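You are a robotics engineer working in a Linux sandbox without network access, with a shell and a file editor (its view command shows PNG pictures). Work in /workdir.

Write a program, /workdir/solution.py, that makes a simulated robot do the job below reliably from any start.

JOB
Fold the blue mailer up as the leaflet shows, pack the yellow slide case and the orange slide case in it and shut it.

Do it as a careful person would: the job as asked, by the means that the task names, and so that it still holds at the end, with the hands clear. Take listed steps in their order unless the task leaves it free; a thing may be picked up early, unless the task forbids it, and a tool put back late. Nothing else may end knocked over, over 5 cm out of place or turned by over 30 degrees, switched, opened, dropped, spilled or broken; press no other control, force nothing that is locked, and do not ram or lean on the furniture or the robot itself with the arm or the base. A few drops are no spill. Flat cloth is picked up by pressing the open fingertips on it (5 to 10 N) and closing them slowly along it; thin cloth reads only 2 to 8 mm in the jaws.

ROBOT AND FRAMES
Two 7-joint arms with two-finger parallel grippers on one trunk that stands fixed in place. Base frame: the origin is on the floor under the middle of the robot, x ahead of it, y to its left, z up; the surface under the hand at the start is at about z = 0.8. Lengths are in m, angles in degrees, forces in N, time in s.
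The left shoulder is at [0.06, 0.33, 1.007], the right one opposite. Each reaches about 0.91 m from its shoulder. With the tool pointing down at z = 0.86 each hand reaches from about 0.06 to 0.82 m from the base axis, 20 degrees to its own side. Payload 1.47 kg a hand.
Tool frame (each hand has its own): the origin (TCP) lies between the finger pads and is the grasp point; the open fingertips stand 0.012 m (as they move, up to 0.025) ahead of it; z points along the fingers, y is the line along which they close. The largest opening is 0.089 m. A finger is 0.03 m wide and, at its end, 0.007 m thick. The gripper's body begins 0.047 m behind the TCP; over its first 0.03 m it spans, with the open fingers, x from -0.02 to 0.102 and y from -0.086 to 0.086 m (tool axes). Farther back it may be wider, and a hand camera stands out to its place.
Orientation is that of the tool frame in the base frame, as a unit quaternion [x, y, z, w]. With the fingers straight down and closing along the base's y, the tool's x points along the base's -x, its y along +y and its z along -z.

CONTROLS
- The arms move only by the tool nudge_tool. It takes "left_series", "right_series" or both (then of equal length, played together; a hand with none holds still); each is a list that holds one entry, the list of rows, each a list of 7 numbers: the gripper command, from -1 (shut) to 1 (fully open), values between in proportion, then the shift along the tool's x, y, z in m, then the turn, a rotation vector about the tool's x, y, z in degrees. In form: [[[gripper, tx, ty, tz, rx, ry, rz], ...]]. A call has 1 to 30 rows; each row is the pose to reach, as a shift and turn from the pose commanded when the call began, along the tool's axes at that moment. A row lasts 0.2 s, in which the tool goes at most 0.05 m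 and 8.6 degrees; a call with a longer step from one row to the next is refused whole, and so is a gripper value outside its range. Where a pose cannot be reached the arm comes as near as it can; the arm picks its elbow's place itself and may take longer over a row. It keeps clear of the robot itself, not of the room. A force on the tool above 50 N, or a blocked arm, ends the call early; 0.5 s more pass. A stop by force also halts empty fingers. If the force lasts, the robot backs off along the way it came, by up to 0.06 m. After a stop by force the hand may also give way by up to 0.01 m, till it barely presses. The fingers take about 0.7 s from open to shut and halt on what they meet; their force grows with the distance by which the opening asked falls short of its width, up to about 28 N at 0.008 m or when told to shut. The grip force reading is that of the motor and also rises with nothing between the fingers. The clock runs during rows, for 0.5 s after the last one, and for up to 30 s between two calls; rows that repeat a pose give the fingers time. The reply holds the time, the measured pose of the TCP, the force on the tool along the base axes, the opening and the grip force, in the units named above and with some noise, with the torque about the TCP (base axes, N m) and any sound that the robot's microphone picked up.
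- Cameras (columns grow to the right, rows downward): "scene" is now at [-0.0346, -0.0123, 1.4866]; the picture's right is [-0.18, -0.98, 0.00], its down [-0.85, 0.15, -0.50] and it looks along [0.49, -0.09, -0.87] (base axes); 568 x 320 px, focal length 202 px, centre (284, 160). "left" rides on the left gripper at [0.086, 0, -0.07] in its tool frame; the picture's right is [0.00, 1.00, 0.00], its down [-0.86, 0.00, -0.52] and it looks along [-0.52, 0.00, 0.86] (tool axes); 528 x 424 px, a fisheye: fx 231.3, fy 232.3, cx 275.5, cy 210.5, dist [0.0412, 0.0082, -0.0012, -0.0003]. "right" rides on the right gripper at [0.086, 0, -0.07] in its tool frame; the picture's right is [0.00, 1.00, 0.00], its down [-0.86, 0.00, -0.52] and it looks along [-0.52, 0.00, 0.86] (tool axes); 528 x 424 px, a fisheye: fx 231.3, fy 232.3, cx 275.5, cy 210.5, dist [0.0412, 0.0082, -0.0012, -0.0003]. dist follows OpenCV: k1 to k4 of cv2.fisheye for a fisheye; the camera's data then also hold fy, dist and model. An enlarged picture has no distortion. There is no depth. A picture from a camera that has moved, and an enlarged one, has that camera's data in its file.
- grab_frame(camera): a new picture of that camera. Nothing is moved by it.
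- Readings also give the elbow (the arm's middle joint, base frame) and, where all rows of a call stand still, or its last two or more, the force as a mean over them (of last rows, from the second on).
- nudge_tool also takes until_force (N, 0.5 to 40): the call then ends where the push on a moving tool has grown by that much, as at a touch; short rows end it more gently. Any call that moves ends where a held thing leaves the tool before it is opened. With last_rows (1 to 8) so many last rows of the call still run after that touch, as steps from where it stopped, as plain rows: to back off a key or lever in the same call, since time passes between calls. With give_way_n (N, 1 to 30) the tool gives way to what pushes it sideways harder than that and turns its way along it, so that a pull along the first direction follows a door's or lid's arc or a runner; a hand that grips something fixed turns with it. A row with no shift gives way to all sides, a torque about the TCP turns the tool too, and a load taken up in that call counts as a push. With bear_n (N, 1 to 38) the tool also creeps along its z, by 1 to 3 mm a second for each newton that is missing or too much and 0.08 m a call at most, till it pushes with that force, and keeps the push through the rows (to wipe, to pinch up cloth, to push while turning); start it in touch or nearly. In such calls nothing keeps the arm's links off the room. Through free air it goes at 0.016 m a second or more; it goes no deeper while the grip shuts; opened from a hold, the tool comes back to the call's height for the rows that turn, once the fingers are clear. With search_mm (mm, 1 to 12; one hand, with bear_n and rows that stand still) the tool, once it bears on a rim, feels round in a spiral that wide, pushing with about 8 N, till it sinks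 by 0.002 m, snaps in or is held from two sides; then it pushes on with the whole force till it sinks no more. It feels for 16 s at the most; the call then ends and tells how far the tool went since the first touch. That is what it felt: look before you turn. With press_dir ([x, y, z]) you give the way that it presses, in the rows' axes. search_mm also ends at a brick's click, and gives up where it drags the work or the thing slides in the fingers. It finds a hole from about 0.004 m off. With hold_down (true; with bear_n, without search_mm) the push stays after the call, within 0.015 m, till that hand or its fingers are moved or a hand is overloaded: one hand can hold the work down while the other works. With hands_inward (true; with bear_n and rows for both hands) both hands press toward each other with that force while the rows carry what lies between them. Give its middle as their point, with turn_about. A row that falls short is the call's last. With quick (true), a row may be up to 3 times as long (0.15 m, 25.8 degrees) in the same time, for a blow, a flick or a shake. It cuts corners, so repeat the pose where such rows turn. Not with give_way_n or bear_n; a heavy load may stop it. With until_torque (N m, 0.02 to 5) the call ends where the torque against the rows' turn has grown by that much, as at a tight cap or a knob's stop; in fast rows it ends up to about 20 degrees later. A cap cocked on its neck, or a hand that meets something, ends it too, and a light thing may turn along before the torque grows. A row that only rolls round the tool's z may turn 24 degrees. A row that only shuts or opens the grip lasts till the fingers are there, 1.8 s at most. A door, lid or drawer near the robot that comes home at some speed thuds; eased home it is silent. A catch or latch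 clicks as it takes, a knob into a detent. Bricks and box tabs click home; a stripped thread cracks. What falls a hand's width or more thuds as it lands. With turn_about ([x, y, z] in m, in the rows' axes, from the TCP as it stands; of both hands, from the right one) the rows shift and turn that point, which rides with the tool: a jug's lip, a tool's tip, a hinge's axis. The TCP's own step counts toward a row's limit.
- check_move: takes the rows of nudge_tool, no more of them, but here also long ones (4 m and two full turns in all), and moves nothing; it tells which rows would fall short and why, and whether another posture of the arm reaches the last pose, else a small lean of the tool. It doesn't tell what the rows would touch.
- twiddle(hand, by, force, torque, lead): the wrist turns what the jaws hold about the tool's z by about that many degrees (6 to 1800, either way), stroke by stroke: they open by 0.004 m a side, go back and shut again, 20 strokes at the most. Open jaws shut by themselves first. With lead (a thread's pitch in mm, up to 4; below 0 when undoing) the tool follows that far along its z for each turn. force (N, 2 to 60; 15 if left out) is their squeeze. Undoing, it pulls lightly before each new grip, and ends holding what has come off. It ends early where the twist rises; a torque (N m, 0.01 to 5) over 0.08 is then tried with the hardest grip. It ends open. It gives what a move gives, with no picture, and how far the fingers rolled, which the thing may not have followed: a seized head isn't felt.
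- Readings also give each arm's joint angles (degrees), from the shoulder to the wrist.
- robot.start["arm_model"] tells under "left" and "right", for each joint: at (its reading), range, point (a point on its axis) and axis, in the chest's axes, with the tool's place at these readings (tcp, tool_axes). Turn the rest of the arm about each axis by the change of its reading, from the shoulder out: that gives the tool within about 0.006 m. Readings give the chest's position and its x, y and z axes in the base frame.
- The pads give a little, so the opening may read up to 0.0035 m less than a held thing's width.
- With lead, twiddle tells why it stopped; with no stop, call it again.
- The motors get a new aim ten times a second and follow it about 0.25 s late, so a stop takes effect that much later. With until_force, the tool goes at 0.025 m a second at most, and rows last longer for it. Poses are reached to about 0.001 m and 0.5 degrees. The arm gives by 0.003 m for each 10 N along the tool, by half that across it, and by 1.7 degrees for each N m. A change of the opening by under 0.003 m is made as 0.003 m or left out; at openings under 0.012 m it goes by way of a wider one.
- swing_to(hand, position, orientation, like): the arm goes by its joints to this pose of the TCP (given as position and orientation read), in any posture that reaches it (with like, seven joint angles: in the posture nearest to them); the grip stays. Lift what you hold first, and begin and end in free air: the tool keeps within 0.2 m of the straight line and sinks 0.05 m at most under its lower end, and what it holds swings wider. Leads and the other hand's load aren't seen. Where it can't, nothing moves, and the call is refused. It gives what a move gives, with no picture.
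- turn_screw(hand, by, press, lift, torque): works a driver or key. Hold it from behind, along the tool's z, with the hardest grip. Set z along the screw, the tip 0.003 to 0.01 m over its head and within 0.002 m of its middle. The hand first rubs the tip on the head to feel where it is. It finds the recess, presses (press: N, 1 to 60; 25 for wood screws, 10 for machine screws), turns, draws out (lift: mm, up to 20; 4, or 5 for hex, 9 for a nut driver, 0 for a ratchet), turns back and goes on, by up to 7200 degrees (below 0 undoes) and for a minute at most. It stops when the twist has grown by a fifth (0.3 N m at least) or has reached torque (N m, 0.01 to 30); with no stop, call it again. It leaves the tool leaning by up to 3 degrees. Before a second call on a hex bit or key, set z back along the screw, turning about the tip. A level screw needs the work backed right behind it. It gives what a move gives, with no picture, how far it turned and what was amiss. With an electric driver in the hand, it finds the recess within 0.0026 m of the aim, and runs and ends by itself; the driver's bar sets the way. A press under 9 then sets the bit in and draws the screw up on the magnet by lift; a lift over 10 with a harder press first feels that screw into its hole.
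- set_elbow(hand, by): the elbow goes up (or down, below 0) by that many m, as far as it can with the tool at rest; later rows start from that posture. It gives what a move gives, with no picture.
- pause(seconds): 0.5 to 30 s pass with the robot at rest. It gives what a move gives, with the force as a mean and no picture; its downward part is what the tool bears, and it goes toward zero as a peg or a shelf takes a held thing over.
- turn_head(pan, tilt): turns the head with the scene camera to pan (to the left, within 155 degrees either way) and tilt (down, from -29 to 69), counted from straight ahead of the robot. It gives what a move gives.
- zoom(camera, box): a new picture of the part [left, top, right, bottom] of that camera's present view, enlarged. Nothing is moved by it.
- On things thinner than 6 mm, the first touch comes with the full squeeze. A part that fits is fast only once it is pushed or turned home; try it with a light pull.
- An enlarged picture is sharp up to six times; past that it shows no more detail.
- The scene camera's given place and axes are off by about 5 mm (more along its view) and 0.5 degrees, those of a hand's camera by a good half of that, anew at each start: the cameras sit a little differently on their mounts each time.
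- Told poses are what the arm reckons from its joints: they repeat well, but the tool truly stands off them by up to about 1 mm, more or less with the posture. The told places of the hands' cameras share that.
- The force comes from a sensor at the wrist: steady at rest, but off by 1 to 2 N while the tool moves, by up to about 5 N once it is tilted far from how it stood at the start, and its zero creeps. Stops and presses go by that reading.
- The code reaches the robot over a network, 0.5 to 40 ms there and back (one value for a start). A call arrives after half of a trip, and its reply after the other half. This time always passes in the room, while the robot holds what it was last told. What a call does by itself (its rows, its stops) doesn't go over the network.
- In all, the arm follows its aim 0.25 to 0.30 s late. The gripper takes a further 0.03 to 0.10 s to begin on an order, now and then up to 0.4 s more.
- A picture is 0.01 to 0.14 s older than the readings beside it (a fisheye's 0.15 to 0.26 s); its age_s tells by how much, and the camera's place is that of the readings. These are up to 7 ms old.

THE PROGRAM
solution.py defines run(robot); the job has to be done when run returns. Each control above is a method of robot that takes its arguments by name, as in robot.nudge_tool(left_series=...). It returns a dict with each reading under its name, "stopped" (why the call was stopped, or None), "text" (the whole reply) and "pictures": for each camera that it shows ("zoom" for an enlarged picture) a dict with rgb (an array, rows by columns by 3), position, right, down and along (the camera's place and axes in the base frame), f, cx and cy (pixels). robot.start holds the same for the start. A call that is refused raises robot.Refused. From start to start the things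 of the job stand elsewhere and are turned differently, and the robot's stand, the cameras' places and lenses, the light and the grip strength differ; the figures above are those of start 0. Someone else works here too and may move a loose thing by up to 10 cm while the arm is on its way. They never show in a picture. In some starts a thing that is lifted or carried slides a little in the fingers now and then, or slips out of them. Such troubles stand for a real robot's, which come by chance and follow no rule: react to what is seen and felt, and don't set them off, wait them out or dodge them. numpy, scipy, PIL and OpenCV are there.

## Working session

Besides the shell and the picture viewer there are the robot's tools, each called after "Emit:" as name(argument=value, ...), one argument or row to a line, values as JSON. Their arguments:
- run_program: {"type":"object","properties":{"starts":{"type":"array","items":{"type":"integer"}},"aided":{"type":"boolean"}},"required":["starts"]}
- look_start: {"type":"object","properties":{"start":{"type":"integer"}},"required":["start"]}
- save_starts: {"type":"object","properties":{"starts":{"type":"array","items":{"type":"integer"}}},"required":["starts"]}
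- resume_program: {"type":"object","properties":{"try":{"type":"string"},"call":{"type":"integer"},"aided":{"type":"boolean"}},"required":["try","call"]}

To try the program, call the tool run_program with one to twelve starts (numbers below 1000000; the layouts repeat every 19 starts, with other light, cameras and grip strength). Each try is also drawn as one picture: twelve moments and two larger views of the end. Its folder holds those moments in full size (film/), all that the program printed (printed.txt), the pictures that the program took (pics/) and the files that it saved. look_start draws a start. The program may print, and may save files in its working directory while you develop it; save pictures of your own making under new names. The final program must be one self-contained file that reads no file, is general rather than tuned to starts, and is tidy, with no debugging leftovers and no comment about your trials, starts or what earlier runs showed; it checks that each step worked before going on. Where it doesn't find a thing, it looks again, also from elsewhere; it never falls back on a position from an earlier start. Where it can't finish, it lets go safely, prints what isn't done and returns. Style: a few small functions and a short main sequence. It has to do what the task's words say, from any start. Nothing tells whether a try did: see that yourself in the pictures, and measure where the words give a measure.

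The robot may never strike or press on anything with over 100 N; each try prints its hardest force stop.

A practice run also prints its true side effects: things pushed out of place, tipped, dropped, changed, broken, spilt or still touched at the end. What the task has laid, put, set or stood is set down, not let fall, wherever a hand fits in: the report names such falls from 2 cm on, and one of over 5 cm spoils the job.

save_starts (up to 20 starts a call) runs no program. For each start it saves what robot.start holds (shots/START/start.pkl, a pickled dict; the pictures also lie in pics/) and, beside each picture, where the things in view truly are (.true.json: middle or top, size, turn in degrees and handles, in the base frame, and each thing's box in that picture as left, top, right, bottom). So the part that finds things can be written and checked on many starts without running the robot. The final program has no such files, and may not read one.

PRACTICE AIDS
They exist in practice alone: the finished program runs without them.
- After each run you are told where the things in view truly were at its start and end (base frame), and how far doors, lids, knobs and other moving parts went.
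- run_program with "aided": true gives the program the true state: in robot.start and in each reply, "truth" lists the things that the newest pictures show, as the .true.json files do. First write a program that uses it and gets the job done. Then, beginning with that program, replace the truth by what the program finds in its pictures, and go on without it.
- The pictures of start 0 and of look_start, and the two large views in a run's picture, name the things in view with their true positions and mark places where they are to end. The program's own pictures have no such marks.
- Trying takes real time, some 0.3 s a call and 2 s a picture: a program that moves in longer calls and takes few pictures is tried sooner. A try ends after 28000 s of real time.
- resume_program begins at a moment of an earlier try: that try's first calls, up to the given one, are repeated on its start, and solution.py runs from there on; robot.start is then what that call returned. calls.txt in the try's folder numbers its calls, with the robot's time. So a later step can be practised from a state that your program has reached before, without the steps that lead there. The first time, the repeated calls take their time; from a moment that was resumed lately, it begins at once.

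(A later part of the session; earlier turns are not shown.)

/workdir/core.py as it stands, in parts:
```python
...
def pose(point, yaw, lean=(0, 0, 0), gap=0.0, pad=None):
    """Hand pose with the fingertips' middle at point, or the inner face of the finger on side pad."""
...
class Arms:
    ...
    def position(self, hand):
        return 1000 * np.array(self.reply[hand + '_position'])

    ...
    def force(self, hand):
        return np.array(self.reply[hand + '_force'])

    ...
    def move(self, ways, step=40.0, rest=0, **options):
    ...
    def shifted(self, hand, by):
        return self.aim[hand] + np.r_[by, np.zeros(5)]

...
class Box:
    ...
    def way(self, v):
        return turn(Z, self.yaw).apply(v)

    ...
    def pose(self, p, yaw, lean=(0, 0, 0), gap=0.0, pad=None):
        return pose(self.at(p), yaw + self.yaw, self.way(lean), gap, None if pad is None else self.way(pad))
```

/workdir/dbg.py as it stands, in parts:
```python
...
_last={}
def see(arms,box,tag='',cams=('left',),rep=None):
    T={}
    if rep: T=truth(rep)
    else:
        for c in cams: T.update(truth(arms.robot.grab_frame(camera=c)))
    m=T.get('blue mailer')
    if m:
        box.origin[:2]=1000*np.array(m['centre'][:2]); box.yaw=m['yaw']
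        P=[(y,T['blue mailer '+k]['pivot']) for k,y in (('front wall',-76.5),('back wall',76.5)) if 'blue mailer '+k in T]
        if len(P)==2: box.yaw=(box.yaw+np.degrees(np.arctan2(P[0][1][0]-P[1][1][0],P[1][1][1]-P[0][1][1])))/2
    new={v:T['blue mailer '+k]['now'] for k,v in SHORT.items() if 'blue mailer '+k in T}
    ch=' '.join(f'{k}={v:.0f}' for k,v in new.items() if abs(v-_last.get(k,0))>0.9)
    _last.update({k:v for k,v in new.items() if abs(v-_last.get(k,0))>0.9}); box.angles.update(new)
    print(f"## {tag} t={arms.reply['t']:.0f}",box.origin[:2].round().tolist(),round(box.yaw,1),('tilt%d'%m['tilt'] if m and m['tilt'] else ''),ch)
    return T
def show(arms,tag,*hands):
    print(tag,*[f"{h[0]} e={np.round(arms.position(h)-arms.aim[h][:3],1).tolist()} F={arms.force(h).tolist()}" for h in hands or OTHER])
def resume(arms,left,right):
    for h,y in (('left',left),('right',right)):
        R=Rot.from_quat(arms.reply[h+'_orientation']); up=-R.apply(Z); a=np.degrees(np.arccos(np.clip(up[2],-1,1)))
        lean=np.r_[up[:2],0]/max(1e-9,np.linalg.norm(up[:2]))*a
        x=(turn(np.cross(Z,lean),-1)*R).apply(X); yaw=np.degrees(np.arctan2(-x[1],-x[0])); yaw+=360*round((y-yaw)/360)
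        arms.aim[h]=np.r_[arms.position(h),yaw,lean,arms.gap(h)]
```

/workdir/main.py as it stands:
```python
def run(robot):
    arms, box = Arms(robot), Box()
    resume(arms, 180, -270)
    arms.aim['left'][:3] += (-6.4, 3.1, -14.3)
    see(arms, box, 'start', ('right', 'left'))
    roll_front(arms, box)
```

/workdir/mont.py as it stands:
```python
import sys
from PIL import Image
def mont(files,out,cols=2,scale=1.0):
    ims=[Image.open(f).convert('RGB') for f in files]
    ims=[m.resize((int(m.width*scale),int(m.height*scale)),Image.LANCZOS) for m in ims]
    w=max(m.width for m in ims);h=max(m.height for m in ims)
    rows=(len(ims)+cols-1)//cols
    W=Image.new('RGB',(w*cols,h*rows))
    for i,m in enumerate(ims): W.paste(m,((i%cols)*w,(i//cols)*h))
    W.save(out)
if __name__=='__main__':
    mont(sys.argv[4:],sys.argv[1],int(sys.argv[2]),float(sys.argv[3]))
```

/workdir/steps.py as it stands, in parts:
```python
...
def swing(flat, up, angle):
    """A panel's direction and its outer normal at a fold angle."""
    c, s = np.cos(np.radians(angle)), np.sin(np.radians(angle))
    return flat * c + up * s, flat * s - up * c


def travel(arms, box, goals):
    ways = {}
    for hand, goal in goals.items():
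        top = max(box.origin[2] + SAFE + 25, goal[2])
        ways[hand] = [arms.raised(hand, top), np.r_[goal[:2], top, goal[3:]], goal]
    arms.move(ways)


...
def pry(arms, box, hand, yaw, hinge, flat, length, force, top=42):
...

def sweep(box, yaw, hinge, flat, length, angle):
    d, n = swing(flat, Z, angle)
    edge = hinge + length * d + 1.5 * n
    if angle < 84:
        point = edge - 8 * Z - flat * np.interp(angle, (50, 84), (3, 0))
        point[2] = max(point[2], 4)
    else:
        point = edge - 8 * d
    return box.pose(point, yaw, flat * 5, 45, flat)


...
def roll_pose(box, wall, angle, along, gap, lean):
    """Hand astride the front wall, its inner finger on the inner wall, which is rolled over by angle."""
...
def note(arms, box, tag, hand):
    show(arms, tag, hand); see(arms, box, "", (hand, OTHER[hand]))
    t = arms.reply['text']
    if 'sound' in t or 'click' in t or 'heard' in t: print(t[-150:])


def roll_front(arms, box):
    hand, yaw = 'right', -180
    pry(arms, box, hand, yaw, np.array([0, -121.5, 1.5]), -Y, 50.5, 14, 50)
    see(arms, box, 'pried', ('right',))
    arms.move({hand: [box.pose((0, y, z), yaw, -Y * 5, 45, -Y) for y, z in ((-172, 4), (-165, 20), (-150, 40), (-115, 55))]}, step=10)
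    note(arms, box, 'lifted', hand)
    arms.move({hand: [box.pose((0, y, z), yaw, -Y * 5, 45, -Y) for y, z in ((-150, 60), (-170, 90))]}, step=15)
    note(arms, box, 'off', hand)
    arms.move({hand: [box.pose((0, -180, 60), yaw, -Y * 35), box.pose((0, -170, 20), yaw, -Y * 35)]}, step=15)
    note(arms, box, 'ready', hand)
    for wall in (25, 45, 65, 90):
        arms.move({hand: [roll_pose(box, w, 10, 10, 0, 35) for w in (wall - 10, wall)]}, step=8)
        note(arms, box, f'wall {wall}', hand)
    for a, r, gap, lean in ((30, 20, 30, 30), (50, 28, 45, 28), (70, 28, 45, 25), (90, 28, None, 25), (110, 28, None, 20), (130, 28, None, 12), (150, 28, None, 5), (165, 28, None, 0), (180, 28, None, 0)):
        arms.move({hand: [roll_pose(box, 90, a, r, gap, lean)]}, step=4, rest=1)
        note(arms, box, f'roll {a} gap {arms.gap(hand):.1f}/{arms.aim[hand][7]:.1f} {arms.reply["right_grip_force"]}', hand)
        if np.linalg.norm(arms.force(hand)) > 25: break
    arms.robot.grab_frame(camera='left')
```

Emit:
resume_program(
  try="runs/014_start0",
  call=76,
  aided=true,
)

```text
start 0: the program ran to its end; ended at 179 s after 58 calls; force stops 0; side effects: slide mailer is still touched; picture: runs/016_start0/film.png
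truly, at the start (base frame, m): blue mailer middle [0.33, 0.018, 0.816], turned 0.0 degrees; yellow slide case middle [0.262, -0.24, 0.824], turned 0.0 degrees; blue mailer inside top [0.33, 0.02, 0.818], turned 0.0 degrees; orange slide case middle [0.396, -0.299, 0.823], turned 24.0 degrees; mailer leaflet middle [0.58, 0.045, 0.933], turned -90.0 degrees; blue mailer right side middle [0.429, 0.018, 0.816], turned to -0.0 degrees (shut 90.0, open 0.0); blue mailer right back ear middle [0.429, 0.117, 0.816], turned to 0.0 degrees (shut 90.0, open 0.0); blue mailer back wall middle [0.33, 0.118, 0.816], turned to -0.0 degrees (shut 90.0, open 0.0); packing board middle [0.33, 0.045, 0.807], turned -90.0 degrees; blue mailer right front ear middle [0.429, -0.083, 0.816], turned to -0.0 degrees (shut 90.0, open 0.0); blue mailer right lid wing middle [0.419, 0.215, 0.816], turned to 0.0 degrees (shut 90.0, open 0.0); blue mailer front wall middle [0.33, -0.081, 0.816], turned to -0.0 degrees (shut 90.0, open 0.0); blue mailer lid middle [0.33, 0.212, 0.816], turned to 0.0 degrees (shut 90.0, open 0.0); blue mailer left side middle [0.231, 0.018, 0.816], turned to -0.0 degrees (shut 90.0, open 0.0); blue mailer left back ear middle [0.231, 0.117, 0.816], turned to 0.0 degrees (shut 90.0, open 0.0); blue mailer inner wall middle [0.33, -0.132, 0.816], turned to 0.0 degrees (shut 90.0, open 0.0)
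truly, at the end (base frame, m): blue mailer middle [0.328, 0.017, 0.816], turned 0.0 degrees; yellow slide case middle [0.262, -0.24, 0.824], turned 0.0 degrees; blue mailer inside top [0.328, 0.019, 0.818], turned 0.0 degrees; orange slide case middle [0.396, -0.301, 0.823], turned 24.0 degrees; blue mailer back wall middle [0.328, 0.116, 0.816], turned to 0.0 degrees (shut 90.0, open 0.0); packing board middle [0.33, 0.045, 0.807], turned -90.0 degrees; blue mailer front wall middle [0.328, -0.082, 0.816], turned to 0.0 degrees (shut 90.0, open 0.0); blue mailer right front ear middle [0.379, -0.057, 0.843], turned to 89.1 degrees (shut 90.0, open 0.0); blue mailer right back ear middle [0.382, 0.09, 0.842], turned to 90.1 degrees (shut 90.0, open 0.0); blue mailer left front ear middle [0.276, -0.056, 0.843], turned to 90.0 degrees (shut 90.0, open 0.0); blue mailer left back ear middle [0.273, 0.09, 0.842], turned to 89.9 degrees (shut 90.0, open 0.0); blue mailer wall top middle [0.328, -0.108, 0.817], turned to 0.6 degrees (shut 90.0, open 0.0); blue mailer inner wall middle [0.328, -0.133, 0.821], turned to 10.4 degrees (shut 90.0, open 0.0); blue mailer right side middle [0.407, 0.017, 0.839], turned to 82.0 degrees (shut 90.0, open 0.0); blue mailer left side middle [0.248, 0.017, 0.839], turned to 81.4 degrees (shut 90.0, open 0.0); blue mailer lid middle [0.328, 0.21, 0.816], turned to -0.0 degrees (shut 90.0, open 0.0)
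truly, parts that move: blue mailer right side turns from 90 (shut) to 0 (open) degrees: -0 at the start, -0 to 82 on the way, 82 at the end; blue mailer right back ear turns from 90 (shut) to 0 (open) degrees: 0 at the start, 0 to 90.1 on the way, 90.1 at the end; blue mailer back wall turns from 90 (shut) to 0 (open) degrees: -0 at the start, -0 to -0 on the way, 0 at the end; blue mailer right front ear turns from 90 (shut) to 0 (open) degrees: -0 at the start, -0 to 89.1 on the way, 89.1 at the end; blue mailer right lid wing turns from 90 (shut) to 0 (open) degrees: 0 at the start, 0 to 0 on the way, 0 at the end; blue mailer front wall turns from 90 (shut) to 0 (open) degrees: -0 at the start, -0 to 0.4 on the way, 0 at the end; blue mailer lid turns from 90 (shut) to 0 (open) degrees: 0 at the start, 0 to 0 on the way, -0 at the end; blue mailer left side turns from 90 (shut) to 0 (open) degrees: -0 at the start, -0 to 81.4 on the way, 81.4 at the end
## start t=145 [328.0, 16.0] 0.0  RS=82 LS=81 RBe=90 LBe=90 RFe=89 LFe=90
edge 5.6 l e=[6.4, -3.1, 14.3] F=[-0.6, 0.0, 30.1] r e=[0.1, -3.1, 1.3] F=[-0.2, -7.8, 6.1]
edge 9.5 l e=[6.4, -3.0, 14.3] F=[-0.6, 0.7, 30.4] r e=[0.1, -5.8, 1.0] F=[0.9, -15.0, 5.8]
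pried r e=[-0.7, -4.6, 1.3] F=[-1.7, -12.3, 7.0]
## pried t=154 [328.0, 17.0] 0.0  WT=16 IW=31
## pried t=156 [328.0, 17.0] 0.0  WT=2 IW=11
lifted r e=[-0.5, -0.1, -0.4] F=[0.5, -0.3, -0.7]
##  t=158 [328.0, 17.0] 0.0  WT=1 IW=13
off r e=[0.2, -0.4, 0.3] F=[0.7, 0.0, -0.4]
##  t=160 [328.0, 17.0] 0.0  
ready r e=[-0.1, -0.3, 0.1] F=[0.0, 0.7, -1.0]
##  t=162 [328.0, 17.0] 0.0  
wall 25 r e=[-0.7, -0.4, 0.3] F=[0.6, 0.4, -0.9]
##  t=164 [328.0, 17.0] 0.0  IW=10
wall 45 r e=[0.2, 0.0, 0.2] F=[0.5, 0.6, -1.3]
##  t=165 [328.0, 17.0] 0.0  
wall 65 r e=[0.3, -0.1, -0.0] F=[0.2, 0.6, -1.3]
##  t=167 [328.0, 17.0] 0.0  
wall 90 r e=[-0.1, -0.2, 0.2] F=[0.3, 0.5, -1.0]
##  t=168 [328.0, 17.0] 0.0  
roll 30 gap 30.1/30.0 0.0 r e=[0.2, -0.3, -0.3] F=[-0.1, 0.1, -1.2]
##  t=169 [328.0, 17.0] 0.0  
roll 50 gap 45.1/45.0 0.1 r e=[0.3, -0.4, 0.3] F=[0.1, 0.5, -0.9]
##  t=171 [328.0, 17.0] 0.0  
roll 70 gap 45.1/45.0 0.1 r e=[0.2, 0.1, 0.4] F=[0.2, 0.1, -0.8]
##  t=172 [328.0, 17.0] 0.0  
roll 90 gap 36.4/37.6 0.1 r e=[0.4, 0.0, 0.1] F=[0.5, -0.1, -0.8]
##  t=174 [328.0, 17.0] 0.0  
roll 110 gap 36.4/35.8 0.1 r e=[0.5, -0.1, 0.2] F=[0.3, 0.1, -0.8]
##  t=175 [328.0, 17.0] 0.0  
roll 130 gap 30.4/30.5 0.1 r e=[0.6, -0.2, 0.3] F=[0.1, 0.0, -0.5]
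##  t=176 [328.0, 17.0] 0.0  
roll 150 gap 23.1/23.2 0.1 r e=[0.9, 0.1, 0.0] F=[0.7, -0.2, -0.2]
##  t=177 [328.0, 17.0] 0.0  
roll 165 gap 16.4/16.6 0.0 r e=[0.2, -0.2, 0.5] F=[0.3, -0.2, -0.1]
##  t=178 [328.0, 17.0] 0.0  
roll 180 gap 9.1/9.5 0.1 r e=[0.0, 0.0, 0.4] F=[0.5, 0.0, 0.0]
##  t=179 [328.0, 17.0] 0.0
```

```bash
cd /workdir && python - <<'EOF'
s=open('steps.py').read()
a=s.index('def pry'); b=s.index('def sweep')
s=s[:a]+'''def pry(arms, box, hand, yaw, hinge, flat, length, force=14):
    def at(angle, inward, below=0.0):
        d, n = swing(flat, Z, angle)
        return box.pose(hinge + (length - inward) * d + 1.5 * n - below * Z, yaw, flat * 5, 45, flat)
    travel(arms, box, {hand: at(0, -6, -8)})
    push = force / 2.5
    arms.move({hand: [at(0, -6, 1), at(0, push, 1)]}, step=3)
    for _ in range(4):
        missing = force - arms.force(hand) @ box.way(flat)
        show(arms, f'edge {push:.1f}')
        if missing < 1:
            break
        push += missing / 1.6
        arms.move({hand: [at(0, push, 1)]}, step=3)
    arms.move({hand: [at(a, push - np.interp(a, (30, 60), (0, 2))) for a in np.linspace(4, 60, 10)]})
    show(arms, 'pried', hand); see(arms, box, 'pried', (hand,))
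    assert arms.force(hand) @ box.way(flat) > 2


'''+s[b:]
a=s.index("    pry(arms, box, hand, yaw, np.array([0, -121.5"); b=s.index("    note(arms, box, 'ready'")
s=s[:a]+'''    pry(arms, box, hand, yaw, np.array([0, -121.5, 1.5]), -Y, 50.5)
    for y, z, lean in ((-130, 40, 12), (-115, 40, 20), (-95, 38, 25), (-79, 36, 25)):
        arms.move({hand: [box.pose((0, y, z), yaw, -Y * lean, 45, -Y)]}, step=6)
        note(arms, box, 'lifted', hand)
    arms.move({hand: [box.pose((0, y, z), yaw, -Y * 25, 45, -Y) for y, z in ((-130, 45), (-140, 95))]}, step=15)
    note(arms, box, 'off', hand)
    arms.move({hand: [box.pose((0, -155, 90), yaw, -Y * 35), box.pose((0, -150, 35), yaw, -Y * 35)]}, step=15)
'''+s[b:]
s=s.replace("for wall in (25, 45, 65, 90):","for wall in (50, 70, 90):")
s=s.replace("""        if np.linalg.norm(arms.force(hand)) > 25: break""","""        if np.linalg.norm(arms.force(hand)) > 25 or box.angles['FW'] < 30: break""")
open('steps.py','w').write(s)
s=open('dbg.py').read()
s=s.replace('''print(f"## {tag} t={arms.reply['t']:.0f}",box.origin[:2].round().tolist(),round(box.yaw,1),''','''P=(box.origin[:2].round().tolist(),round(box.yaw)); P,_last['P']=('' if P==_last.get('P') else P),P
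    print(f"   # {tag}",P,''')
s=s.replace('''f"{h[0]} e={np.round(arms.position(h)-arms.aim[h][:3],1).tolist()} F={arms.force(h).tolist()}"''','''f"{h[0]} e=%.1f,%.1f,%.1f F=%.1f,%.1f,%.1f"%(*(arms.position(h)-arms.aim[h][:3]),*arms.force(h))''')
open('dbg.py','w').write(s)
EOF
cat core.py dbg.py steps.py main.py > solution.py
```

```text
(no output)
```

Emit:
resume_program(
  try="runs/014_start0",
  call=76,
  aided=true,
)

```text
start 0: the program ran to its end; ended at 168 s after 38 calls; force stops 0; side effects: slide mailer is still touched; picture: runs/017_start0/film.png
truly, at the start (base frame, m): blue mailer middle [0.33, 0.018, 0.816], turned 0.0 degrees; yellow slide case middle [0.262, -0.24, 0.824], turned 0.0 degrees; blue mailer inside top [0.33, 0.02, 0.818], turned 0.0 degrees; orange slide case middle [0.396, -0.299, 0.823], turned 24.0 degrees; mailer leaflet middle [0.58, 0.045, 0.933], turned -90.0 degrees; blue mailer right side middle [0.429, 0.018, 0.816], turned to -0.0 degrees (shut 90.0, open 0.0); blue mailer right back ear middle [0.429, 0.117, 0.816], turned to 0.0 degrees (shut 90.0, open 0.0); blue mailer back wall middle [0.33, 0.118, 0.816], turned to -0.0 degrees (shut 90.0, open 0.0); packing board middle [0.33, 0.045, 0.807], turned -90.0 degrees; blue mailer right front ear middle [0.429, -0.083, 0.816], turned to -0.0 degrees (shut 90.0, open 0.0); blue mailer right lid wing middle [0.419, 0.215, 0.816], turned to 0.0 degrees (shut 90.0, open 0.0); blue mailer front wall middle [0.33, -0.081, 0.816], turned to -0.0 degrees (shut 90.0, open 0.0); blue mailer lid middle [0.33, 0.212, 0.816], turned to 0.0 degrees (shut 90.0, open 0.0); blue mailer left side middle [0.231, 0.018, 0.816], turned to -0.0 degrees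 (shut 90.0, open 0.0); blue mailer left back ear middle [0.231, 0.117, 0.816], turned to 0.0 degrees (shut 90.0, open 0.0); blue mailer inner wall middle [0.33, -0.132, 0.816], turned to 0.0 degrees (shut 90.0, open 0.0)
truly, at the end (base frame, m): blue mailer middle [0.328, 0.017, 0.816], turned 0.0 degrees; yellow slide case middle [0.262, -0.24, 0.824], turned 0.0 degrees; blue mailer inside top [0.328, 0.019, 0.818], turned 0.0 degrees; orange slide case middle [0.396, -0.301, 0.823], turned 24.0 degrees; blue mailer back wall middle [0.328, 0.116, 0.816], turned to 0.1 degrees (shut 90.0, open 0.0); packing board middle [0.33, 0.045, 0.807], turned -90.0 degrees; blue mailer right back ear middle [0.382, 0.09, 0.842], turned to 90.1 degrees (shut 90.0, open 0.0); blue mailer left back ear middle [0.273, 0.09, 0.842], turned to 89.9 degrees (shut 90.0, open 0.0); blue mailer inner wall middle [0.328, -0.121, 0.838], turned to 58.5 degrees (shut 90.0, open 0.0); blue mailer right front ear middle [0.379, -0.056, 0.843], turned to 89.1 degrees (shut 90.0, open 0.0); blue mailer left front ear middle [0.276, -0.056, 0.843], turned to 90.0 degrees (shut 90.0, open 0.0); blue mailer front wall middle [0.328, -0.082, 0.817], turned to 0.2 degrees (shut 90.0, open 0.0); blue mailer wall top middle [0.328, -0.108, 0.817], turned to 6.3 degrees (shut 90.0, open 0.0); blue mailer right side middle [0.407, 0.017, 0.839], turned to 82.0 degrees (shut 90.0, open 0.0); blue mailer left side middle [0.248, 0.017, 0.839], turned to 81.4 degrees (shut 90.0, open 0.0); blue mailer lid middle [0.328, 0.21, 0.817], turned to -0.1 degrees (shut 90.0, open 0.0)
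truly, parts that move: blue mailer right side turns from 90 (shut) to 0 (open) degrees: -0 at the start, -0 to 82 on the way, 82 at the end; blue mailer right back ear turns from 90 (shut) to 0 (open) degrees: 0 at the start, 0 to 90.1 on the way, 90.1 at the end; blue mailer back wall turns from 90 (shut) to 0 (open) degrees: -0 at the start, -0 to 0.1 on the way, 0.1 at the end; blue mailer right front ear turns from 90 (shut) to 0 (open) degrees: -0 at the start, -0 to 89.1 on the way, 89.1 at the end; blue mailer right lid wing turns from 90 (shut) to 0 (open) degrees: 0 at the start, 0 to 0 on the way, 0 at the end; blue mailer front wall turns from 90 (shut) to 0 (open) degrees: -0 at the start, -0 to 9.4 on the way, 0.2 at the end; blue mailer lid turns from 90 (shut) to 0 (open) degrees: 0 at the start, -0.1 to 0 on the way, -0.1 at the end; blue mailer left side turns from 90 (shut) to 0 (open) degrees: -0 at the start, -0 to 81.4 on the way, 81.4 at the end
   # start ([328.0, 16.0], 0)  RS=82 LS=81 RBe=90 LBe=90 RFe=89 LFe=90
edge 5.6 l e=6.4,-3.1,14.3 F=-0.6,0.1,30.2 r e=0.1,-2.9,1.2 F=-1.8,-8.4,6.4
edge 9.1 l e=6.4,-3.0,14.3 F=-0.6,0.7,30.4 r e=0.1,-5.5,1.0 F=0.7,-14.6,5.7
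pried r e=-0.6,-3.2,0.9 F=-2.2,-7.2,4.7
   # pried ([328.0, 17.0], 0)  WT=20 IW=38
lifted r e=0.1,-1.5,0.4 F=0.0,-2.9,0.8
   #    FW=1 WT=15 IW=70
lifted r e=0.3,-0.9,0.4 F=0.1,-2.1,0.9
   #    FW=3 WT=18 IW=88
lifted r e=0.6,-1.4,-0.5 F=0.2,-2.3,0.1
   #    FW=9 IW=114
lifted r e=0.4,0.0,-0.1 F=-0.1,0.2,-0.9
   #    FW=-0 WT=6 IW=59
off r e=-0.2,-0.8,-0.1 F=0.4,0.3,-0.6
   #    
ready r e=-0.3,-0.6,-0.4 F=0.3,0.6,-1.1
   #    
wall 50 r e=0.5,-0.5,0.3 F=0.7,-0.3,-1.6
   #    FW=7 WT=10 IW=82
wall 70 r e=0.6,0.3,0.2 F=0.2,0.4,-1.0
   #    FW=0 WT=6 IW=58
wall 90 r e=0.2,0.4,0.1 F=0.1,0.6,-1.3
   #    
roll 30 gap 30.1/30.0 0.1 r e=0.4,-0.3,-0.5 F=0.1,0.1,-0.7
   #
```

```bash
cd /workdir
python - <<'EOF'
s=open('steps.py').read()
a=s.index('def pry'); b=s.index('def sweep')
s=s[:a]+'''def pry(arms, box, hand, yaw, flat, edges, force=14):
    """Presses a pad on a flat panel's edge and lifts that along the points edges."""
    def at(edge, inward, below=0.0):
        return box.pose(edge - flat * inward - (1.5 + below) * Z, yaw, flat * 5, 45, flat)
    travel(arms, box, {hand: at(edges[0], -6, -8)})
    push = force / 2.5
    arms.move({hand: [at(edges[0], -6, 1), at(edges[0], push, 1)]}, step=3)
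    for _ in range(4):
        missing = force - arms.force(hand) @ box.way(flat)
        show(arms, f'edge {push:.1f}')
        if missing < 1:
            break
        push += missing / 1.6
        arms.move({hand: [at(edges[0], push, 1)]}, step=3)
    arms.move({hand: [at(e, push * np.interp(e[2], (18, 45), (1, 0.45)), np.interp(e[2], (30, 80), (0, 10))) for e in edges[1:]]})
    show(arms, 'pried', hand); see(arms, box, 'pried', (hand,))
    assert arms.force(hand) @ box.way(flat) > 1.5


def inner_edge(wall, knee):
    return (0, -76.5, 1.5) + 48 * swing(-Y, Z, wall)[0] + 47.5 * swing(-Y, Z, wall + knee)[0]


'''+s[b:]
a=s.index("    pry(arms, box, hand, yaw, np.array([0, -121.5"); b=s.index("    for a, r, gap, lean in")
s=s[:a]+'''    pry(arms, box, hand, yaw, -Y, [inner_edge(*a) for a in ((0, 0), (0, 4), (1, 8), (2, 13), (4, 17), (7, 21), (11, 24), (16, 27), (22, 30), (29, 33), (36, 35), (44, 37), (52, 38))])
    arms.move({hand: [box.pose((0, y, z), yaw, -Y * 5, 45, -Y) for y, z in ((-150, 60), (-165, 90))]}, step=15)
    note(arms, box, 'off', hand)
    arms.move({hand: [box.pose((0, -175, 80), yaw, -Y * 35), box.pose((0, -170, 12), yaw, -Y * 35)]}, step=15)
    note(arms, box, 'ready', hand)
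    for y, z in ((-125, 12), (-105, 22), (-84, 28)):
        arms.move({hand: [box.pose((0, y, z), yaw, -Y * 35)]}, step=8)
        note(arms, box, f'wall {y}', hand)
    arms.move({hand: [roll_pose(box, 90, 0, 15, 0, 35)]}, step=8)
'''+s[b:]
open('steps.py','w').write(s)
EOF
cat core.py dbg.py steps.py main.py > solution.py
```

```text
(no output)
```

Emit:
resume_program(
  try="runs/014_start0",
  call=76,
  aided=true,
)

```text
start 0: the program crashed; ended at 155 s after 7 calls; force stops 0; side effects: slide mailer is still touched; picture: runs/018_start0/film.png
truly, at the start (base frame, m): blue mailer middle [0.33, 0.018, 0.816], turned 0.0 degrees; yellow slide case middle [0.262, -0.24, 0.824], turned 0.0 degrees; blue mailer inside top [0.33, 0.02, 0.818], turned 0.0 degrees; orange slide case middle [0.396, -0.299, 0.823], turned 24.0 degrees; mailer leaflet middle [0.58, 0.045, 0.933], turned -90.0 degrees; blue mailer right side middle [0.429, 0.018, 0.816], turned to -0.0 degrees (shut 90.0, open 0.0); blue mailer right back ear middle [0.429, 0.117, 0.816], turned to 0.0 degrees (shut 90.0, open 0.0); blue mailer back wall middle [0.33, 0.118, 0.816], turned to -0.0 degrees (shut 90.0, open 0.0); packing board middle [0.33, 0.045, 0.807], turned -90.0 degrees; blue mailer right front ear middle [0.429, -0.083, 0.816], turned to -0.0 degrees (shut 90.0, open 0.0); blue mailer right lid wing middle [0.419, 0.215, 0.816], turned to 0.0 degrees (shut 90.0, open 0.0); blue mailer front wall middle [0.33, -0.081, 0.816], turned to -0.0 degrees (shut 90.0, open 0.0); blue mailer lid middle [0.33, 0.212, 0.816], turned to 0.0 degrees (shut 90.0, open 0.0); blue mailer left side middle [0.231, 0.018, 0.816], turned to -0.0 degrees (shut 90.0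, open 0.0); blue mailer left back ear middle [0.231, 0.117, 0.816], turned to 0.0 degrees (shut 90.0, open 0.0); blue mailer inner wall middle [0.33, -0.132, 0.816], turned to 0.0 degrees (shut 90.0, open 0.0)
truly, at the end (base frame, m): blue mailer middle [0.328, 0.017, 0.816], turned 0.0 degrees; yellow slide case middle [0.262, -0.24, 0.824], turned 0.0 degrees; blue mailer inside top [0.328, 0.019, 0.818], turned 0.0 degrees; orange slide case middle [0.396, -0.3, 0.823], turned 24.0 degrees; blue mailer back wall middle [0.328, 0.116, 0.816], turned to 0.1 degrees (shut 90.0, open 0.0); packing board middle [0.33, 0.045, 0.807], turned -90.0 degrees; blue mailer right back ear middle [0.382, 0.09, 0.842], turned to 90.1 degrees (shut 90.0, open 0.0); blue mailer left back ear middle [0.273, 0.09, 0.842], turned to 89.9 degrees (shut 90.0, open 0.0); blue mailer right front ear middle [0.379, -0.057, 0.843], turned to 89.1 degrees (shut 90.0, open 0.0); blue mailer left front ear middle [0.276, -0.056, 0.843], turned to 90.0 degrees (shut 90.0, open 0.0); blue mailer right side middle [0.407, 0.017, 0.839], turned to 82.0 degrees (shut 90.0, open 0.0); blue mailer front wall middle [0.328, -0.082, 0.816], turned to -0.0 degrees (shut 90.0, open 0.0); blue mailer left side middle [0.248, 0.017, 0.839], turned to 81.4 degrees (shut 90.0, open 0.0); blue mailer wall top middle [0.328, -0.108, 0.817], turned to 6.8 degrees (shut 90.0, open 0.0); blue mailer inner wall middle [0.328, -0.133, 0.819], turned to -1.5 degrees (shut 90.0, open 0.0); blue mailer lid middle [0.328, 0.21, 0.817], turned to -0.0 degrees (shut 90.0, open 0.0)
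truly, parts that move: blue mailer right side turns from 90 (shut) to 0 (open) degrees: -0 at the start, -0 to 82 on the way, 82 at the end; blue mailer right back ear turns from 90 (shut) to 0 (open) degrees: 0 at the start, 0 to 90.1 on the way, 90.1 at the end; blue mailer back wall turns from 90 (shut) to 0 (open) degrees: -0 at the start, -0 to 0.1 on the way, 0.1 at the end; blue mailer right front ear turns from 90 (shut) to 0 (open) degrees: -0 at the start, -0 to 89.1 on the way, 89.1 at the end; blue mailer right lid wing turns from 90 (shut) to 0 (open) degrees: 0 at the start, 0 to 0 on the way, 0 at the end; blue mailer front wall turns from 90 (shut) to 0 (open) degrees: -0 at the start, -0 to -0 on the way, -0 at the end; blue mailer lid turns from 90 (shut) to 0 (open) degrees: 0 at the start, 0 to 0 on the way, -0 at the end; blue mailer left side turns from 90 (shut) to 0 (open) degrees: -0 at the start, -0 to 81.4 on the way, 81.4 at the end
   # start ([328.0, 16.0], 0)  RS=82 LS=81 RBe=90 LBe=90 RFe=89 LFe=90
edge 5.6 l e=6.4,-3.1,14.3 F=-0.6,0.1,30.2 r e=0.1,-2.9,1.2 F=-1.8,-8.4,6.4
edge 9.1 l e=6.4,-3.0,14.3 F=-0.6,0.7,30.4 r e=0.1,-5.5,1.0 F=0.7,-14.6,5.7
pried r e=0.0,-0.3,-0.2 F=0.4,-0.2,-0.1
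   # pried ([328.0, 17.0], 0)  WT=7 IW=-2
Traceback (most recent call last):
  File "solution.py", line 267, in run
    roll_front(arms, box)
    ~~~~~~~~~~^^^^^^^^^^^
  File "solution.py", line 248, in roll_front
    pry(arms, box, hand, yaw, -Y, [inner_edge(*a) for a in ((0, 0), (0, 4), (1, 8), (2, 13), (4, 17), (7, 21), (11, 24), (16, 27), (22, 30), (29, 33), (36, 35), (44, 37), (52, 38))])
    ~~~^^^^^^^^^^^^^^^^^^^^^^^^^^^^^^^^^^^^^^^^^^^^^^^^^^^^^^^^^^^^^^^^^^^^^^^^^^^^^^^^^^^^^^^^^^^^^^^^^^^^^^^^^^^^^^^^^^^^^^^^^^^^^^^^^^^^^^^^^^^^^^^^^^^^^^^^^^^^^^^^^^^^^^^^^^^^^^^
  File "solution.py", line 175, in pry
    assert arms.force(hand) @ box.way(flat) > 1.5
           ^^^^^^^^^^^^^^^^^^^^^^^^^^^^^^^^^^^^^^
AssertionError
```

```bash
cd /workdir
python - <<'EOF'
s=open('steps.py').read()
a=s.index('def pry'); b=s.index('def inner_edge')
s=s[:a]+'''def pry(arms, box, hand, yaw, hinge, flat, length, top=45, force=14):
    """Presses a pad on a flat panel's edge and bends the panel up, so that its edge stays off the board."""
    def at(angle, inward, below=0.0):
        d, n = swing(flat, Z, angle)
        return box.pose(hinge + (length - inward) * d + 1.5 * n - below * Z, yaw, flat * 5, 45, flat)
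    travel(arms, box, {hand: at(0, -6, -8)})
    for attempt in range(4):
        push = force / 2.5
        arms.move({hand: [at(0, -6, 1), at(0, push, 1)]}, step=3)
        for _ in range(4):
            missing = force - arms.force(hand) @ box.way(flat)
            if missing < 1:
                break
            push += missing / 1.6
            arms.move({hand: [at(0, push, 1)]}, step=3)
        arms.move({hand: [at(a, push) for a in np.linspace(4, top, 7)]})
        show(arms, f'pried {push:.1f}', hand); see(arms, box, '', (hand,))
        held = arms.force(hand) @ box.way(flat) > 3
        arms.move({hand: [at(top, push) + np.r_[box.way(flat) * 10, np.zeros(5)], at(top / 2, -6), at(0, -6, -6)]}, step=8)
        see(arms, box, 'set', (hand,))
        if held:
            return
    raise RuntimeError


def lift(arms, box, hand, yaw, flat, edges, lean):
    """Takes a raised edge on the pad, from the board upward, and leads it along the points edges."""
    def at(edge, inward):
        point = edge - flat * inward
        point[2] = max(edge[2] - 9, 6 * np.sin(np.radians(lean)) + 0.5)
        return box.pose(point, yaw, flat * lean, 45, flat)
    inward = 3 + 8 * np.tan(np.radians(lean))
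    arms.move({hand: [at(edges[0], -4)] + [at(e, inward) for e in edges]}, step=8)
    show(arms, 'lifted', hand); see(arms, box, '', (hand,))


'''+s[b:]
a=s.index("    pry(arms, box, hand, yaw, -Y, [inner"); b=s.index("    note(arms, box, 'off'")
s=s[:a]+'''    pry(arms, box, hand, yaw, np.array([0, -121.5, 1.5]), -Y, 50.5, 50)
    lift(arms, box, hand, yaw, -Y, [inner_edge(*a) for a in ((0, 10), (4, 17), (9, 22), (16, 27), (25, 30), (35, 34), (45, 37), (55, 38))], 22)
    arms.move({hand: [box.pose((0, y, z), yaw, -Y * 22, 45, -Y) for y, z in ((-150, 60), (-165, 90))]}, step=15)
'''+s[b:]
open('steps.py','w').write(s)
EOF
cat core.py dbg.py steps.py main.py > solution.py
```

```text
(no output)
```

Emit:
resume_program(
  try="runs/014_start0",
  call=76,
  aided=true,
)

```text
start 0: the program ran to its end; ended at 184 s after 56 calls; force stops 0; side effects: slide mailer is still touched; slide mailer front is still touched; slide mailer inner is still touched; picture: runs/019_start0/film.png
truly, at the start (base frame, m): blue mailer middle [0.33, 0.018, 0.816], turned 0.0 degrees; yellow slide case middle [0.262, -0.24, 0.824], turned 0.0 degrees; blue mailer inside top [0.33, 0.02, 0.818], turned 0.0 degrees; orange slide case middle [0.396, -0.299, 0.823], turned 24.0 degrees; mailer leaflet middle [0.58, 0.045, 0.933], turned -90.0 degrees; blue mailer right side middle [0.429, 0.018, 0.816], turned to -0.0 degrees (shut 90.0, open 0.0); blue mailer right back ear middle [0.429, 0.117, 0.816], turned to 0.0 degrees (shut 90.0, open 0.0); blue mailer back wall middle [0.33, 0.118, 0.816], turned to -0.0 degrees (shut 90.0, open 0.0); packing board middle [0.33, 0.045, 0.807], turned -90.0 degrees; blue mailer right front ear middle [0.429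, -0.083, 0.816], turned to -0.0 degrees (shut 90.0, open 0.0); blue mailer right lid wing middle [0.419, 0.215, 0.816], turned to 0.0 degrees (shut 90.0, open 0.0); blue mailer front wall middle [0.33, -0.081, 0.816], turned to -0.0 degrees (shut 90.0, open 0.0); blue mailer lid middle [0.33, 0.212, 0.816], turned to 0.0 degrees (shut 90.0, open 0.0); blue mailer left side middle [0.231, 0.018, 0.816], turned to -0.0 degrees (shut 90.0, open 0.0); blue mailer left back ear middle [0.231, 0.117, 0.816], turned to 0.0 degrees (shut 90.0, open 0.0); blue mailer inner wall middle [0.33, -0.132, 0.816], turned to 0.0 degrees (shut 90.0, open 0.0)
truly, at the end (base frame, m): blue mailer middle [0.328, 0.017, 0.816], turned 0.0 degrees; yellow slide case middle [0.262, -0.24, 0.824], turned 0.0 degrees; blue mailer inside top [0.328, 0.019, 0.818], turned 0.0 degrees; orange slide case middle [0.396, -0.301, 0.823], turned 24.0 degrees; blue mailer wall top middle [0.328, -0.056, 0.864], turned to 53.6 degrees (shut 90.0, open 0.0); blue mailer inner wall middle [0.328, -0.051, 0.843], turned to 120.7 degrees (shut 90.0, open 0.0); blue mailer front wall middle [0.328, -0.059, 0.839], turned to 90.5 degrees (shut 90.0, open 0.0); blue mailer back wall middle [0.328, 0.117, 0.816], turned to 0.0 degrees (shut 90.0, open 0.0); packing board middle [0.33, 0.045, 0.807], turned -90.0 degrees; blue mailer right back ear middle [0.38, 0.091, 0.84], turned to 90.0 degrees (shut 90.0, open 0.0); blue mailer right front ear middle [0.377, -0.056, 0.84], turned to 89.9 degrees (shut 90.0, open 0.0); blue mailer left back ear middle [0.276, 0.091, 0.84], turned to 89.9 degrees (shut 90.0, open 0.0); blue mailer right side middle [0.405, 0.017, 0.839], turned to 87.6 degrees (shut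 90.0, open 0.0); blue mailer left side middle [0.25, 0.017, 0.839], turned to 87.6 degrees (shut 90.0, open 0.0); blue mailer lid middle [0.328, 0.211, 0.817], turned to -0.0 degrees (shut 90.0, open 0.0); blue mailer right lid wing middle [0.417, 0.214, 0.817], turned to 0.0 degrees (shut 90.0, open 0.0)
truly, parts that move: blue mailer right side turns from 90 (shut) to 0 (open) degrees: -0 at the start, -0 to 87.6 on the way, 87.6 at the end; blue mailer right back ear turns from 90 (shut) to 0 (open) degrees: 0 at the start, 0 to 90.1 on the way, 90 at the end; blue mailer back wall turns from 90 (shut) to 0 (open) degrees: -0 at the start, -0 to -0 on the way, 0 at the end; blue mailer right front ear turns from 90 (shut) to 0 (open) degrees: -0 at the start, -0 to 105.2 on the way, 89.9 at the end; blue mailer right lid wing turns from 90 (shut) to 0 (open) degrees: 0 at the start, 0 to 0 on the way, 0 at the end; blue mailer front wall turns from 90 (shut) to 0 (open) degrees: -0 at the start, -0 to 92.3 on the way, 90.5 at the end; blue mailer lid turns from 90 (shut) to 0 (open) degrees: 0 at the start, 0 to 0 on the way, -0 at the end; blue mailer left side turns from 90 (shut) to 0 (open) degrees: -0 at the start, -0 to 87.6 on the way, 87.6 at the end
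   # start ([328.0, 16.0], 0)  RS=82 LS=81 RBe=90 LBe=90 RFe=89 LFe=90
pried 9.1 r e=-0.6,-4.6,0.9 F=-1.5,-12.2,7.0
   #  ([328.0, 17.0], 0)  WT=17 IW=30
   # set   WT=3 IW=10
lifted r e=0.3,-0.7,0.5 F=0.3,-1.6,0.3
   #    FW=63 WT=11 IW=20
off r e=-0.3,-0.6,0.2 F=0.4,-0.1,-0.5
   #    FW=28 WT=4 IW=12
ready r e=-0.4,-0.2,0.1 F=0.3,0.2,-1.1
   #    
wall -125 r e=-0.6,-0.2,1.4 F=0.0,-1.6,0.8
   #    FW=37 WT=10 IW=20
wall -105 r e=-0.2,-1.7,3.1 F=-3.2,-7.2,6.6
   #    FW=59 WT=4 IW=12
wall -84 r e=-0.1,0.6,4.1 F=-2.5,-1.7,8.9
   #    FW=90 IW=11
roll 30 gap 30.1/30.0 0.2 r e=0.1,-0.3,1.2 F=-0.4,-1.2,1.3
   #    RFe=91 LFe=91 WT=9 IW=17
roll 50 gap 45.1/45.0 0.1 r e=-0.4,0.0,1.3 F=-0.1,-1.5,1.4
   #    RFe=103 LFe=102 FW=92 WT=14 IW=23
roll 70 gap 45.1/45.0 1.2 r e=0.4,0.4,1.8 F=-0.5,-1.3,3.3
   #    RFe=105 LFe=104 WT=30 IW=29
roll 90 gap 38.8/37.6 1.1 r e=0.3,0.7,2.4 F=-0.9,-1.1,3.7
   #    WT=50
roll 110 gap 38.5/35.8 4.2 r e=0.4,2.0,7.5 F=-3.8,-2.1,13.2
   #    WT=47 IW=44
roll 130 gap 33.9/30.5 10.5 r e=0.6,2.3,12.4 F=-7.3,-5.6,22.4
   #    LS=83 RFe=100 LFe=99 WT=27 IW=79
roll 150 gap 24.5/23.2 3.5 r e=1.2,1.2,5.2 F=0.7,-2.1,7.7
   #    RS=85 LS=85 RFe=92 LFe=92 FW=91 WT=45 IW=95
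roll 165 gap 18.9/16.6 6.6 r e=1.1,0.9,5.2 F=-0.8,-2.8,9.5
   #    RS=86 LS=86 RFe=90 FW=90 WT=48 IW=108
roll 180 gap 11.2/9.5 6.1 r e=0.9,1.2,4.2 F=1.0,-2.6,8.5
   #    RS=88 LS=88 WT=54 IW=121
```

```bash
cd /workdir; tail -8 runs/019_start0/calls.txt; ls runs/019_start0/pics | tail -8; f=$(ls runs/019_start0/pics/*.png | tail -3); python mont.py /tmp/a.png 3 1.0 $f
```

```text
125 181.0 s grab_frame
126 182.5 s nudge_tool
127 182.5 s grab_frame
128 182.5 s grab_frame
129 184.2 s nudge_tool
130 184.2 s grab_frame
131 184.2 s grab_frame
132 184.2 s grab_frame
151_left.json
151_left.png
154_right.json
154_right.png
155_left.json
155_left.png
156_left.json
156_left.png
```

View /tmp/a.png

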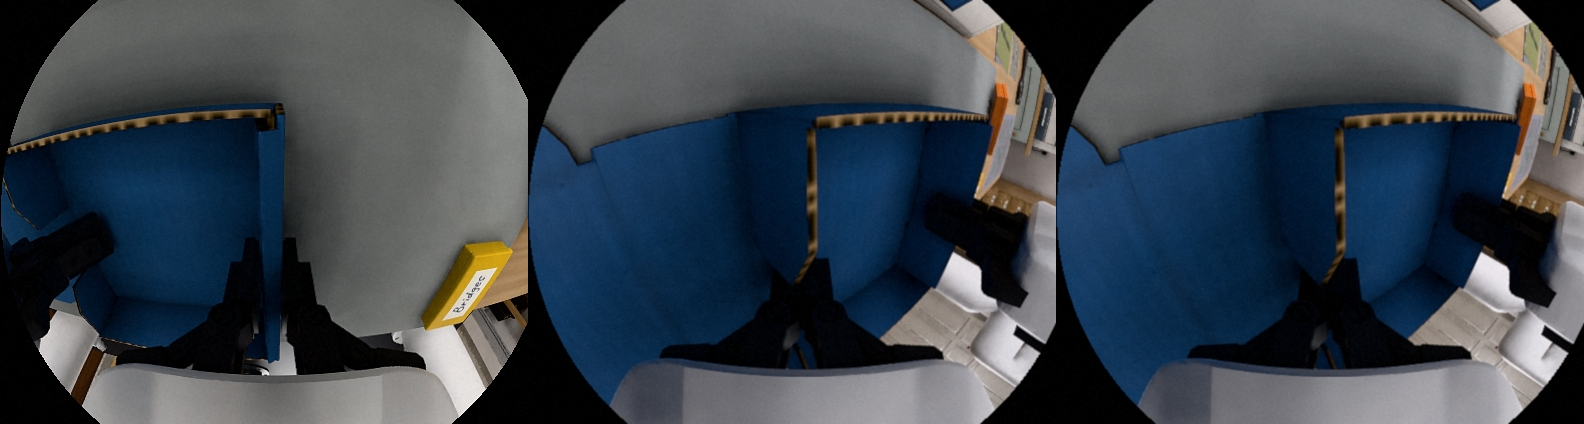

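```bash
cd /workdir && cat > main.py <<'EOF'
def run(robot):
    arms, box = Arms(robot), Box()
    arms.reply = robot.pause(seconds=0.5)
    resume(arms, 180, -180)
    arms.aim['left'][:3] += (-6.4, 3.1, -14.3)
    see(arms, box, 'start', ('right', 'left'))
    h = 'right'
    arms.aim[h][:3] -= (0.9, 1.2, 4.2)
    base = arms.aim[h].copy()
    print(arms.reply['text'])
    for gap, dz in ((6, 0), (6, -3), (6, -6), (30, 0)):
        p = base.copy(); p[7] = gap; p[2] += dz
        arms.move({h: [p]}, step=3, rest=3)
        note(arms, box, f'gap {gap} dz {dz} {arms.gap(h):.1f} {arms.reply["right_grip_force"]}', h)
        print([k for k in arms.reply if not k.startswith(('left', 'right'))], arms.reply['text'][-120:])
    arms.move({h: [arms.shifted(h, Z * 70)]})
    note(arms, box, 'up', h)
EOF
cat core.py dbg.py steps.py main.py > solution.py
```

```text
(no output)
```

Emit:
resume_program(
  try="runs/019_start0",
  call=129,
  aided=true,
)

```text
start 0: the program ran to its end; ended at 192 s after 18 calls; force stops 0; side effects: slide mailer is still touched; picture: runs/020_start0/film.png
truly, at the start (base frame, m): blue mailer middle [0.33, 0.018, 0.816], turned 0.0 degrees; yellow slide case middle [0.262, -0.24, 0.824], turned 0.0 degrees; blue mailer inside top [0.33, 0.02, 0.818], turned 0.0 degrees; orange slide case middle [0.396, -0.299, 0.823], turned 24.0 degrees; mailer leaflet middle [0.58, 0.045, 0.933], turned -90.0 degrees; blue mailer right side middle [0.429, 0.018, 0.816], turned to -0.0 degrees (shut 90.0, open 0.0); blue mailer right back ear middle [0.429, 0.117, 0.816], turned to 0.0 degrees (shut 90.0, open 0.0); blue mailer back wall middle [0.33, 0.118, 0.816], turned to -0.0 degrees (shut 90.0, open 0.0); packing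 board middle [0.33, 0.045, 0.807], turned -90.0 degrees; blue mailer right front ear middle [0.429, -0.083, 0.816], turned to -0.0 degrees (shut 90.0, open 0.0); blue mailer right lid wing middle [0.419, 0.215, 0.816], turned to 0.0 degrees (shut 90.0, open 0.0); blue mailer front wall middle [0.33, -0.081, 0.816], turned to -0.0 degrees (shut 90.0, open 0.0); blue mailer lid middle [0.33, 0.212, 0.816], turned to 0.0 degrees (shut 90.0, open 0.0); blue mailer left side middle [0.231, 0.018, 0.816], turned to -0.0 degrees (shut 90.0, open 0.0); blue mailer left back ear middle [0.231, 0.117, 0.816], turned to 0.0 degrees (shut 90.0, open 0.0); blue mailer inner wall middle [0.33, -0.132, 0.816], turned to 0.0 degrees (shut 90.0, open 0.0)
truly, at the end (base frame, m): blue mailer middle [0.328, 0.017, 0.816], turned 0.0 degrees; yellow slide case middle [0.262, -0.24, 0.824], turned 0.0 degrees; blue mailer inside top [0.328, 0.019, 0.818], turned 0.0 degrees; orange slide case middle [0.396, -0.301, 0.822], turned 24.0 degrees; blue mailer back wall middle [0.328, 0.117, 0.816], turned to 0.1 degrees (shut 90.0, open 0.0); packing board middle [0.33, 0.045, 0.807], turned -90.0 degrees; blue mailer right back ear middle [0.38, 0.091, 0.84], turned to 90.0 degrees (shut 90.0, open 0.0); blue mailer left back ear middle [0.276, 0.091, 0.84], turned to 89.9 degrees (shut 90.0, open 0.0); blue mailer inner wall middle [0.328, -0.067, 0.869], turned to 69.3 degrees (shut 90.0, open 0.0); blue mailer wall top middle [0.328, -0.087, 0.856], turned to 32.2 degrees (shut 90.0, open 0.0); blue mailer front wall middle [0.328, -0.073, 0.834], turned to 52.3 degrees (shut 90.0, open 0.0); blue mailer right side middle [0.405, 0.017, 0.839], turned to 87.8 degrees (shut 90.0,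 open 0.0); blue mailer left side middle [0.25, 0.017, 0.839], turned to 87.3 degrees (shut 90.0, open 0.0); blue mailer right front ear middle [0.377, -0.057, 0.84], turned to 88.5 degrees (shut 90.0, open 0.0); blue mailer left front ear middle [0.279, -0.057, 0.84], turned to 88.5 degrees (shut 90.0, open 0.0); blue mailer lid middle [0.328, 0.211, 0.817], turned to -0.1 degrees (shut 90.0, open 0.0)
truly, parts that move: blue mailer right side turns from 90 (shut) to 0 (open) degrees: -0 at the start, -0 to 87.9 on the way, 87.8 at the end; blue mailer right back ear turns from 90 (shut) to 0 (open) degrees: 0 at the start, 0 to 90.1 on the way, 90 at the end; blue mailer back wall turns from 90 (shut) to 0 (open) degrees: -0 at the start, -0 to 0.1 on the way, 0.1 at the end; blue mailer right front ear turns from 90 (shut) to 0 (open) degrees: -0 at the start, -0 to 105.2 on the way, 88.5 at the end; blue mailer right lid wing turns from 90 (shut) to 0 (open) degrees: 0 at the start, 0 to 0 on the way, 0 at the end; blue mailer front wall turns from 90 (shut) to 0 (open) degrees: -0 at the start, -0 to 92.3 on the way, 52.3 at the end; blue mailer lid turns from 90 (shut) to 0 (open) degrees: 0 at the start, -0.1 to 0 on the way, -0.1 at the end; blue mailer left side turns from 90 (shut) to 0 (open) degrees: -0 at the start, -0 to 87.8 on the way, 87.3 at the end
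   # start ([328.0, 17.0], 0)  RS=88 LS=88 RBe=90 LBe=90 RFe=90 LFe=90 FW=90 WT=54 IW=120
t: 185.2
left_position: [0.3303, 0.0792, 0.8391]
left_orientation: [0.952, 0.0, 0.009, 0.307]
left_force: [-0.5, 1.7, 30.5]
left_mean force: [-0.52, 1.63, 30.51]
left_ft_torque: [-0.07, 0.05, -0.01]
left_finger_gap: 0.0
left_grip_force: 22.3
left_joint angles: [14.8, -12.5, 19.3, 158.6, 75.0, 33.5, -30.9]
left_elbow: [0.041, 0.3169, 1.3037]
right_position: [0.3291, -0.0551, 0.863]
right_orientation: [1.0, -0.001, 0.002, 0.001]
right_force: [1.2, -2.5, 8.0]
right_mean force: [1.13, -2.53, 8.29]
right_ft_torque: [-0.02, 0.01, 0.02]
right_finger_gap: 0.0109
right_grip_force: 4.9
right_joint angles: [50.5, -7.0, -4.8, 143.4, -1.2, 43.5, 46.7]
right_elbow: [0.0741, -0.3201, 1.3041]
chest position: [-0.0004, -0.0002, 1.007]
chest axes: [[1.0, 0.0, 0.0004], [0.0, 1.0, 0.0001], [-0.0004, -0.0001, 1.0]]
head pan, tilt: [-10.3, 59.9]
gap 6 dz 0 9.1 11.3 r e=0.8,0.6,3.5 F=1.8,-3.5,6.5
   #    WT=58
['stopped', 'text', 't', 'chest position', 'chest axes', 'head pan, tilt', 'truth', 'pictures'] 0002, 1.007]
chest axes: [[1.0, 0.0, 0.0004], [0.0, 1.0, 0.0001], [-0.0004, -0.0001, 1.0]]
head pan, tilt: [-10.3, 59.9]
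gap 6 dz -3 9.1 11.1 r e=0.9,0.5,6.3 F=-0.6,-5.9,12.4
   #    WT=60 IW=120
['stopped', 'text', 't', 'chest position', 'chest axes', 'head pan, tilt', 'truth', 'pictures'] 0002, 1.007]
chest axes: [[1.0, 0.0, 0.0005], [0.0, 1.0, 0.0001], [-0.0005, -0.0001, 1.0]]
head pan, tilt: [-10.3, 59.9]
gap 6 dz -6 9.1 10.6 r e=1.2,0.4,7.7 F=-1.5,-7.0,15.7
   #    
['stopped', 'text', 't', 'chest position', 'chest axes', 'head pan, tilt', 'truth', 'pictures'] 0003, 1.007]
chest axes: [[1.0, 0.0, 0.0006], [0.0, 1.0, 0.0002], [-0.0006, -0.0002, 1.0]]
head pan, tilt: [-10.3, 59.9]
gap 30 dz 0 30.1 1.0 r e=-0.4,1.0,0.2 F=-0.5,2.1,-0.3
   #    FW=89 WT=49 IW=109
['stopped', 'text', 't', 'chest position', 'chest axes', 'head pan, tilt', 'truth', 'pictures'] 03, -0.0001, 1.007]
chest axes: [[1.0, 0.0, 0.0004], [0.0, 1.0, 0.0], [-0.0004, 0.0, 1.0]]
head pan, tilt: [-10.3, 59.9]
up r e=-0.1,-0.9,0.2 F=0.2,-0.4,0.2
   #    RFe=88 LFe=88 FW=52 WT=32 IW=69
```

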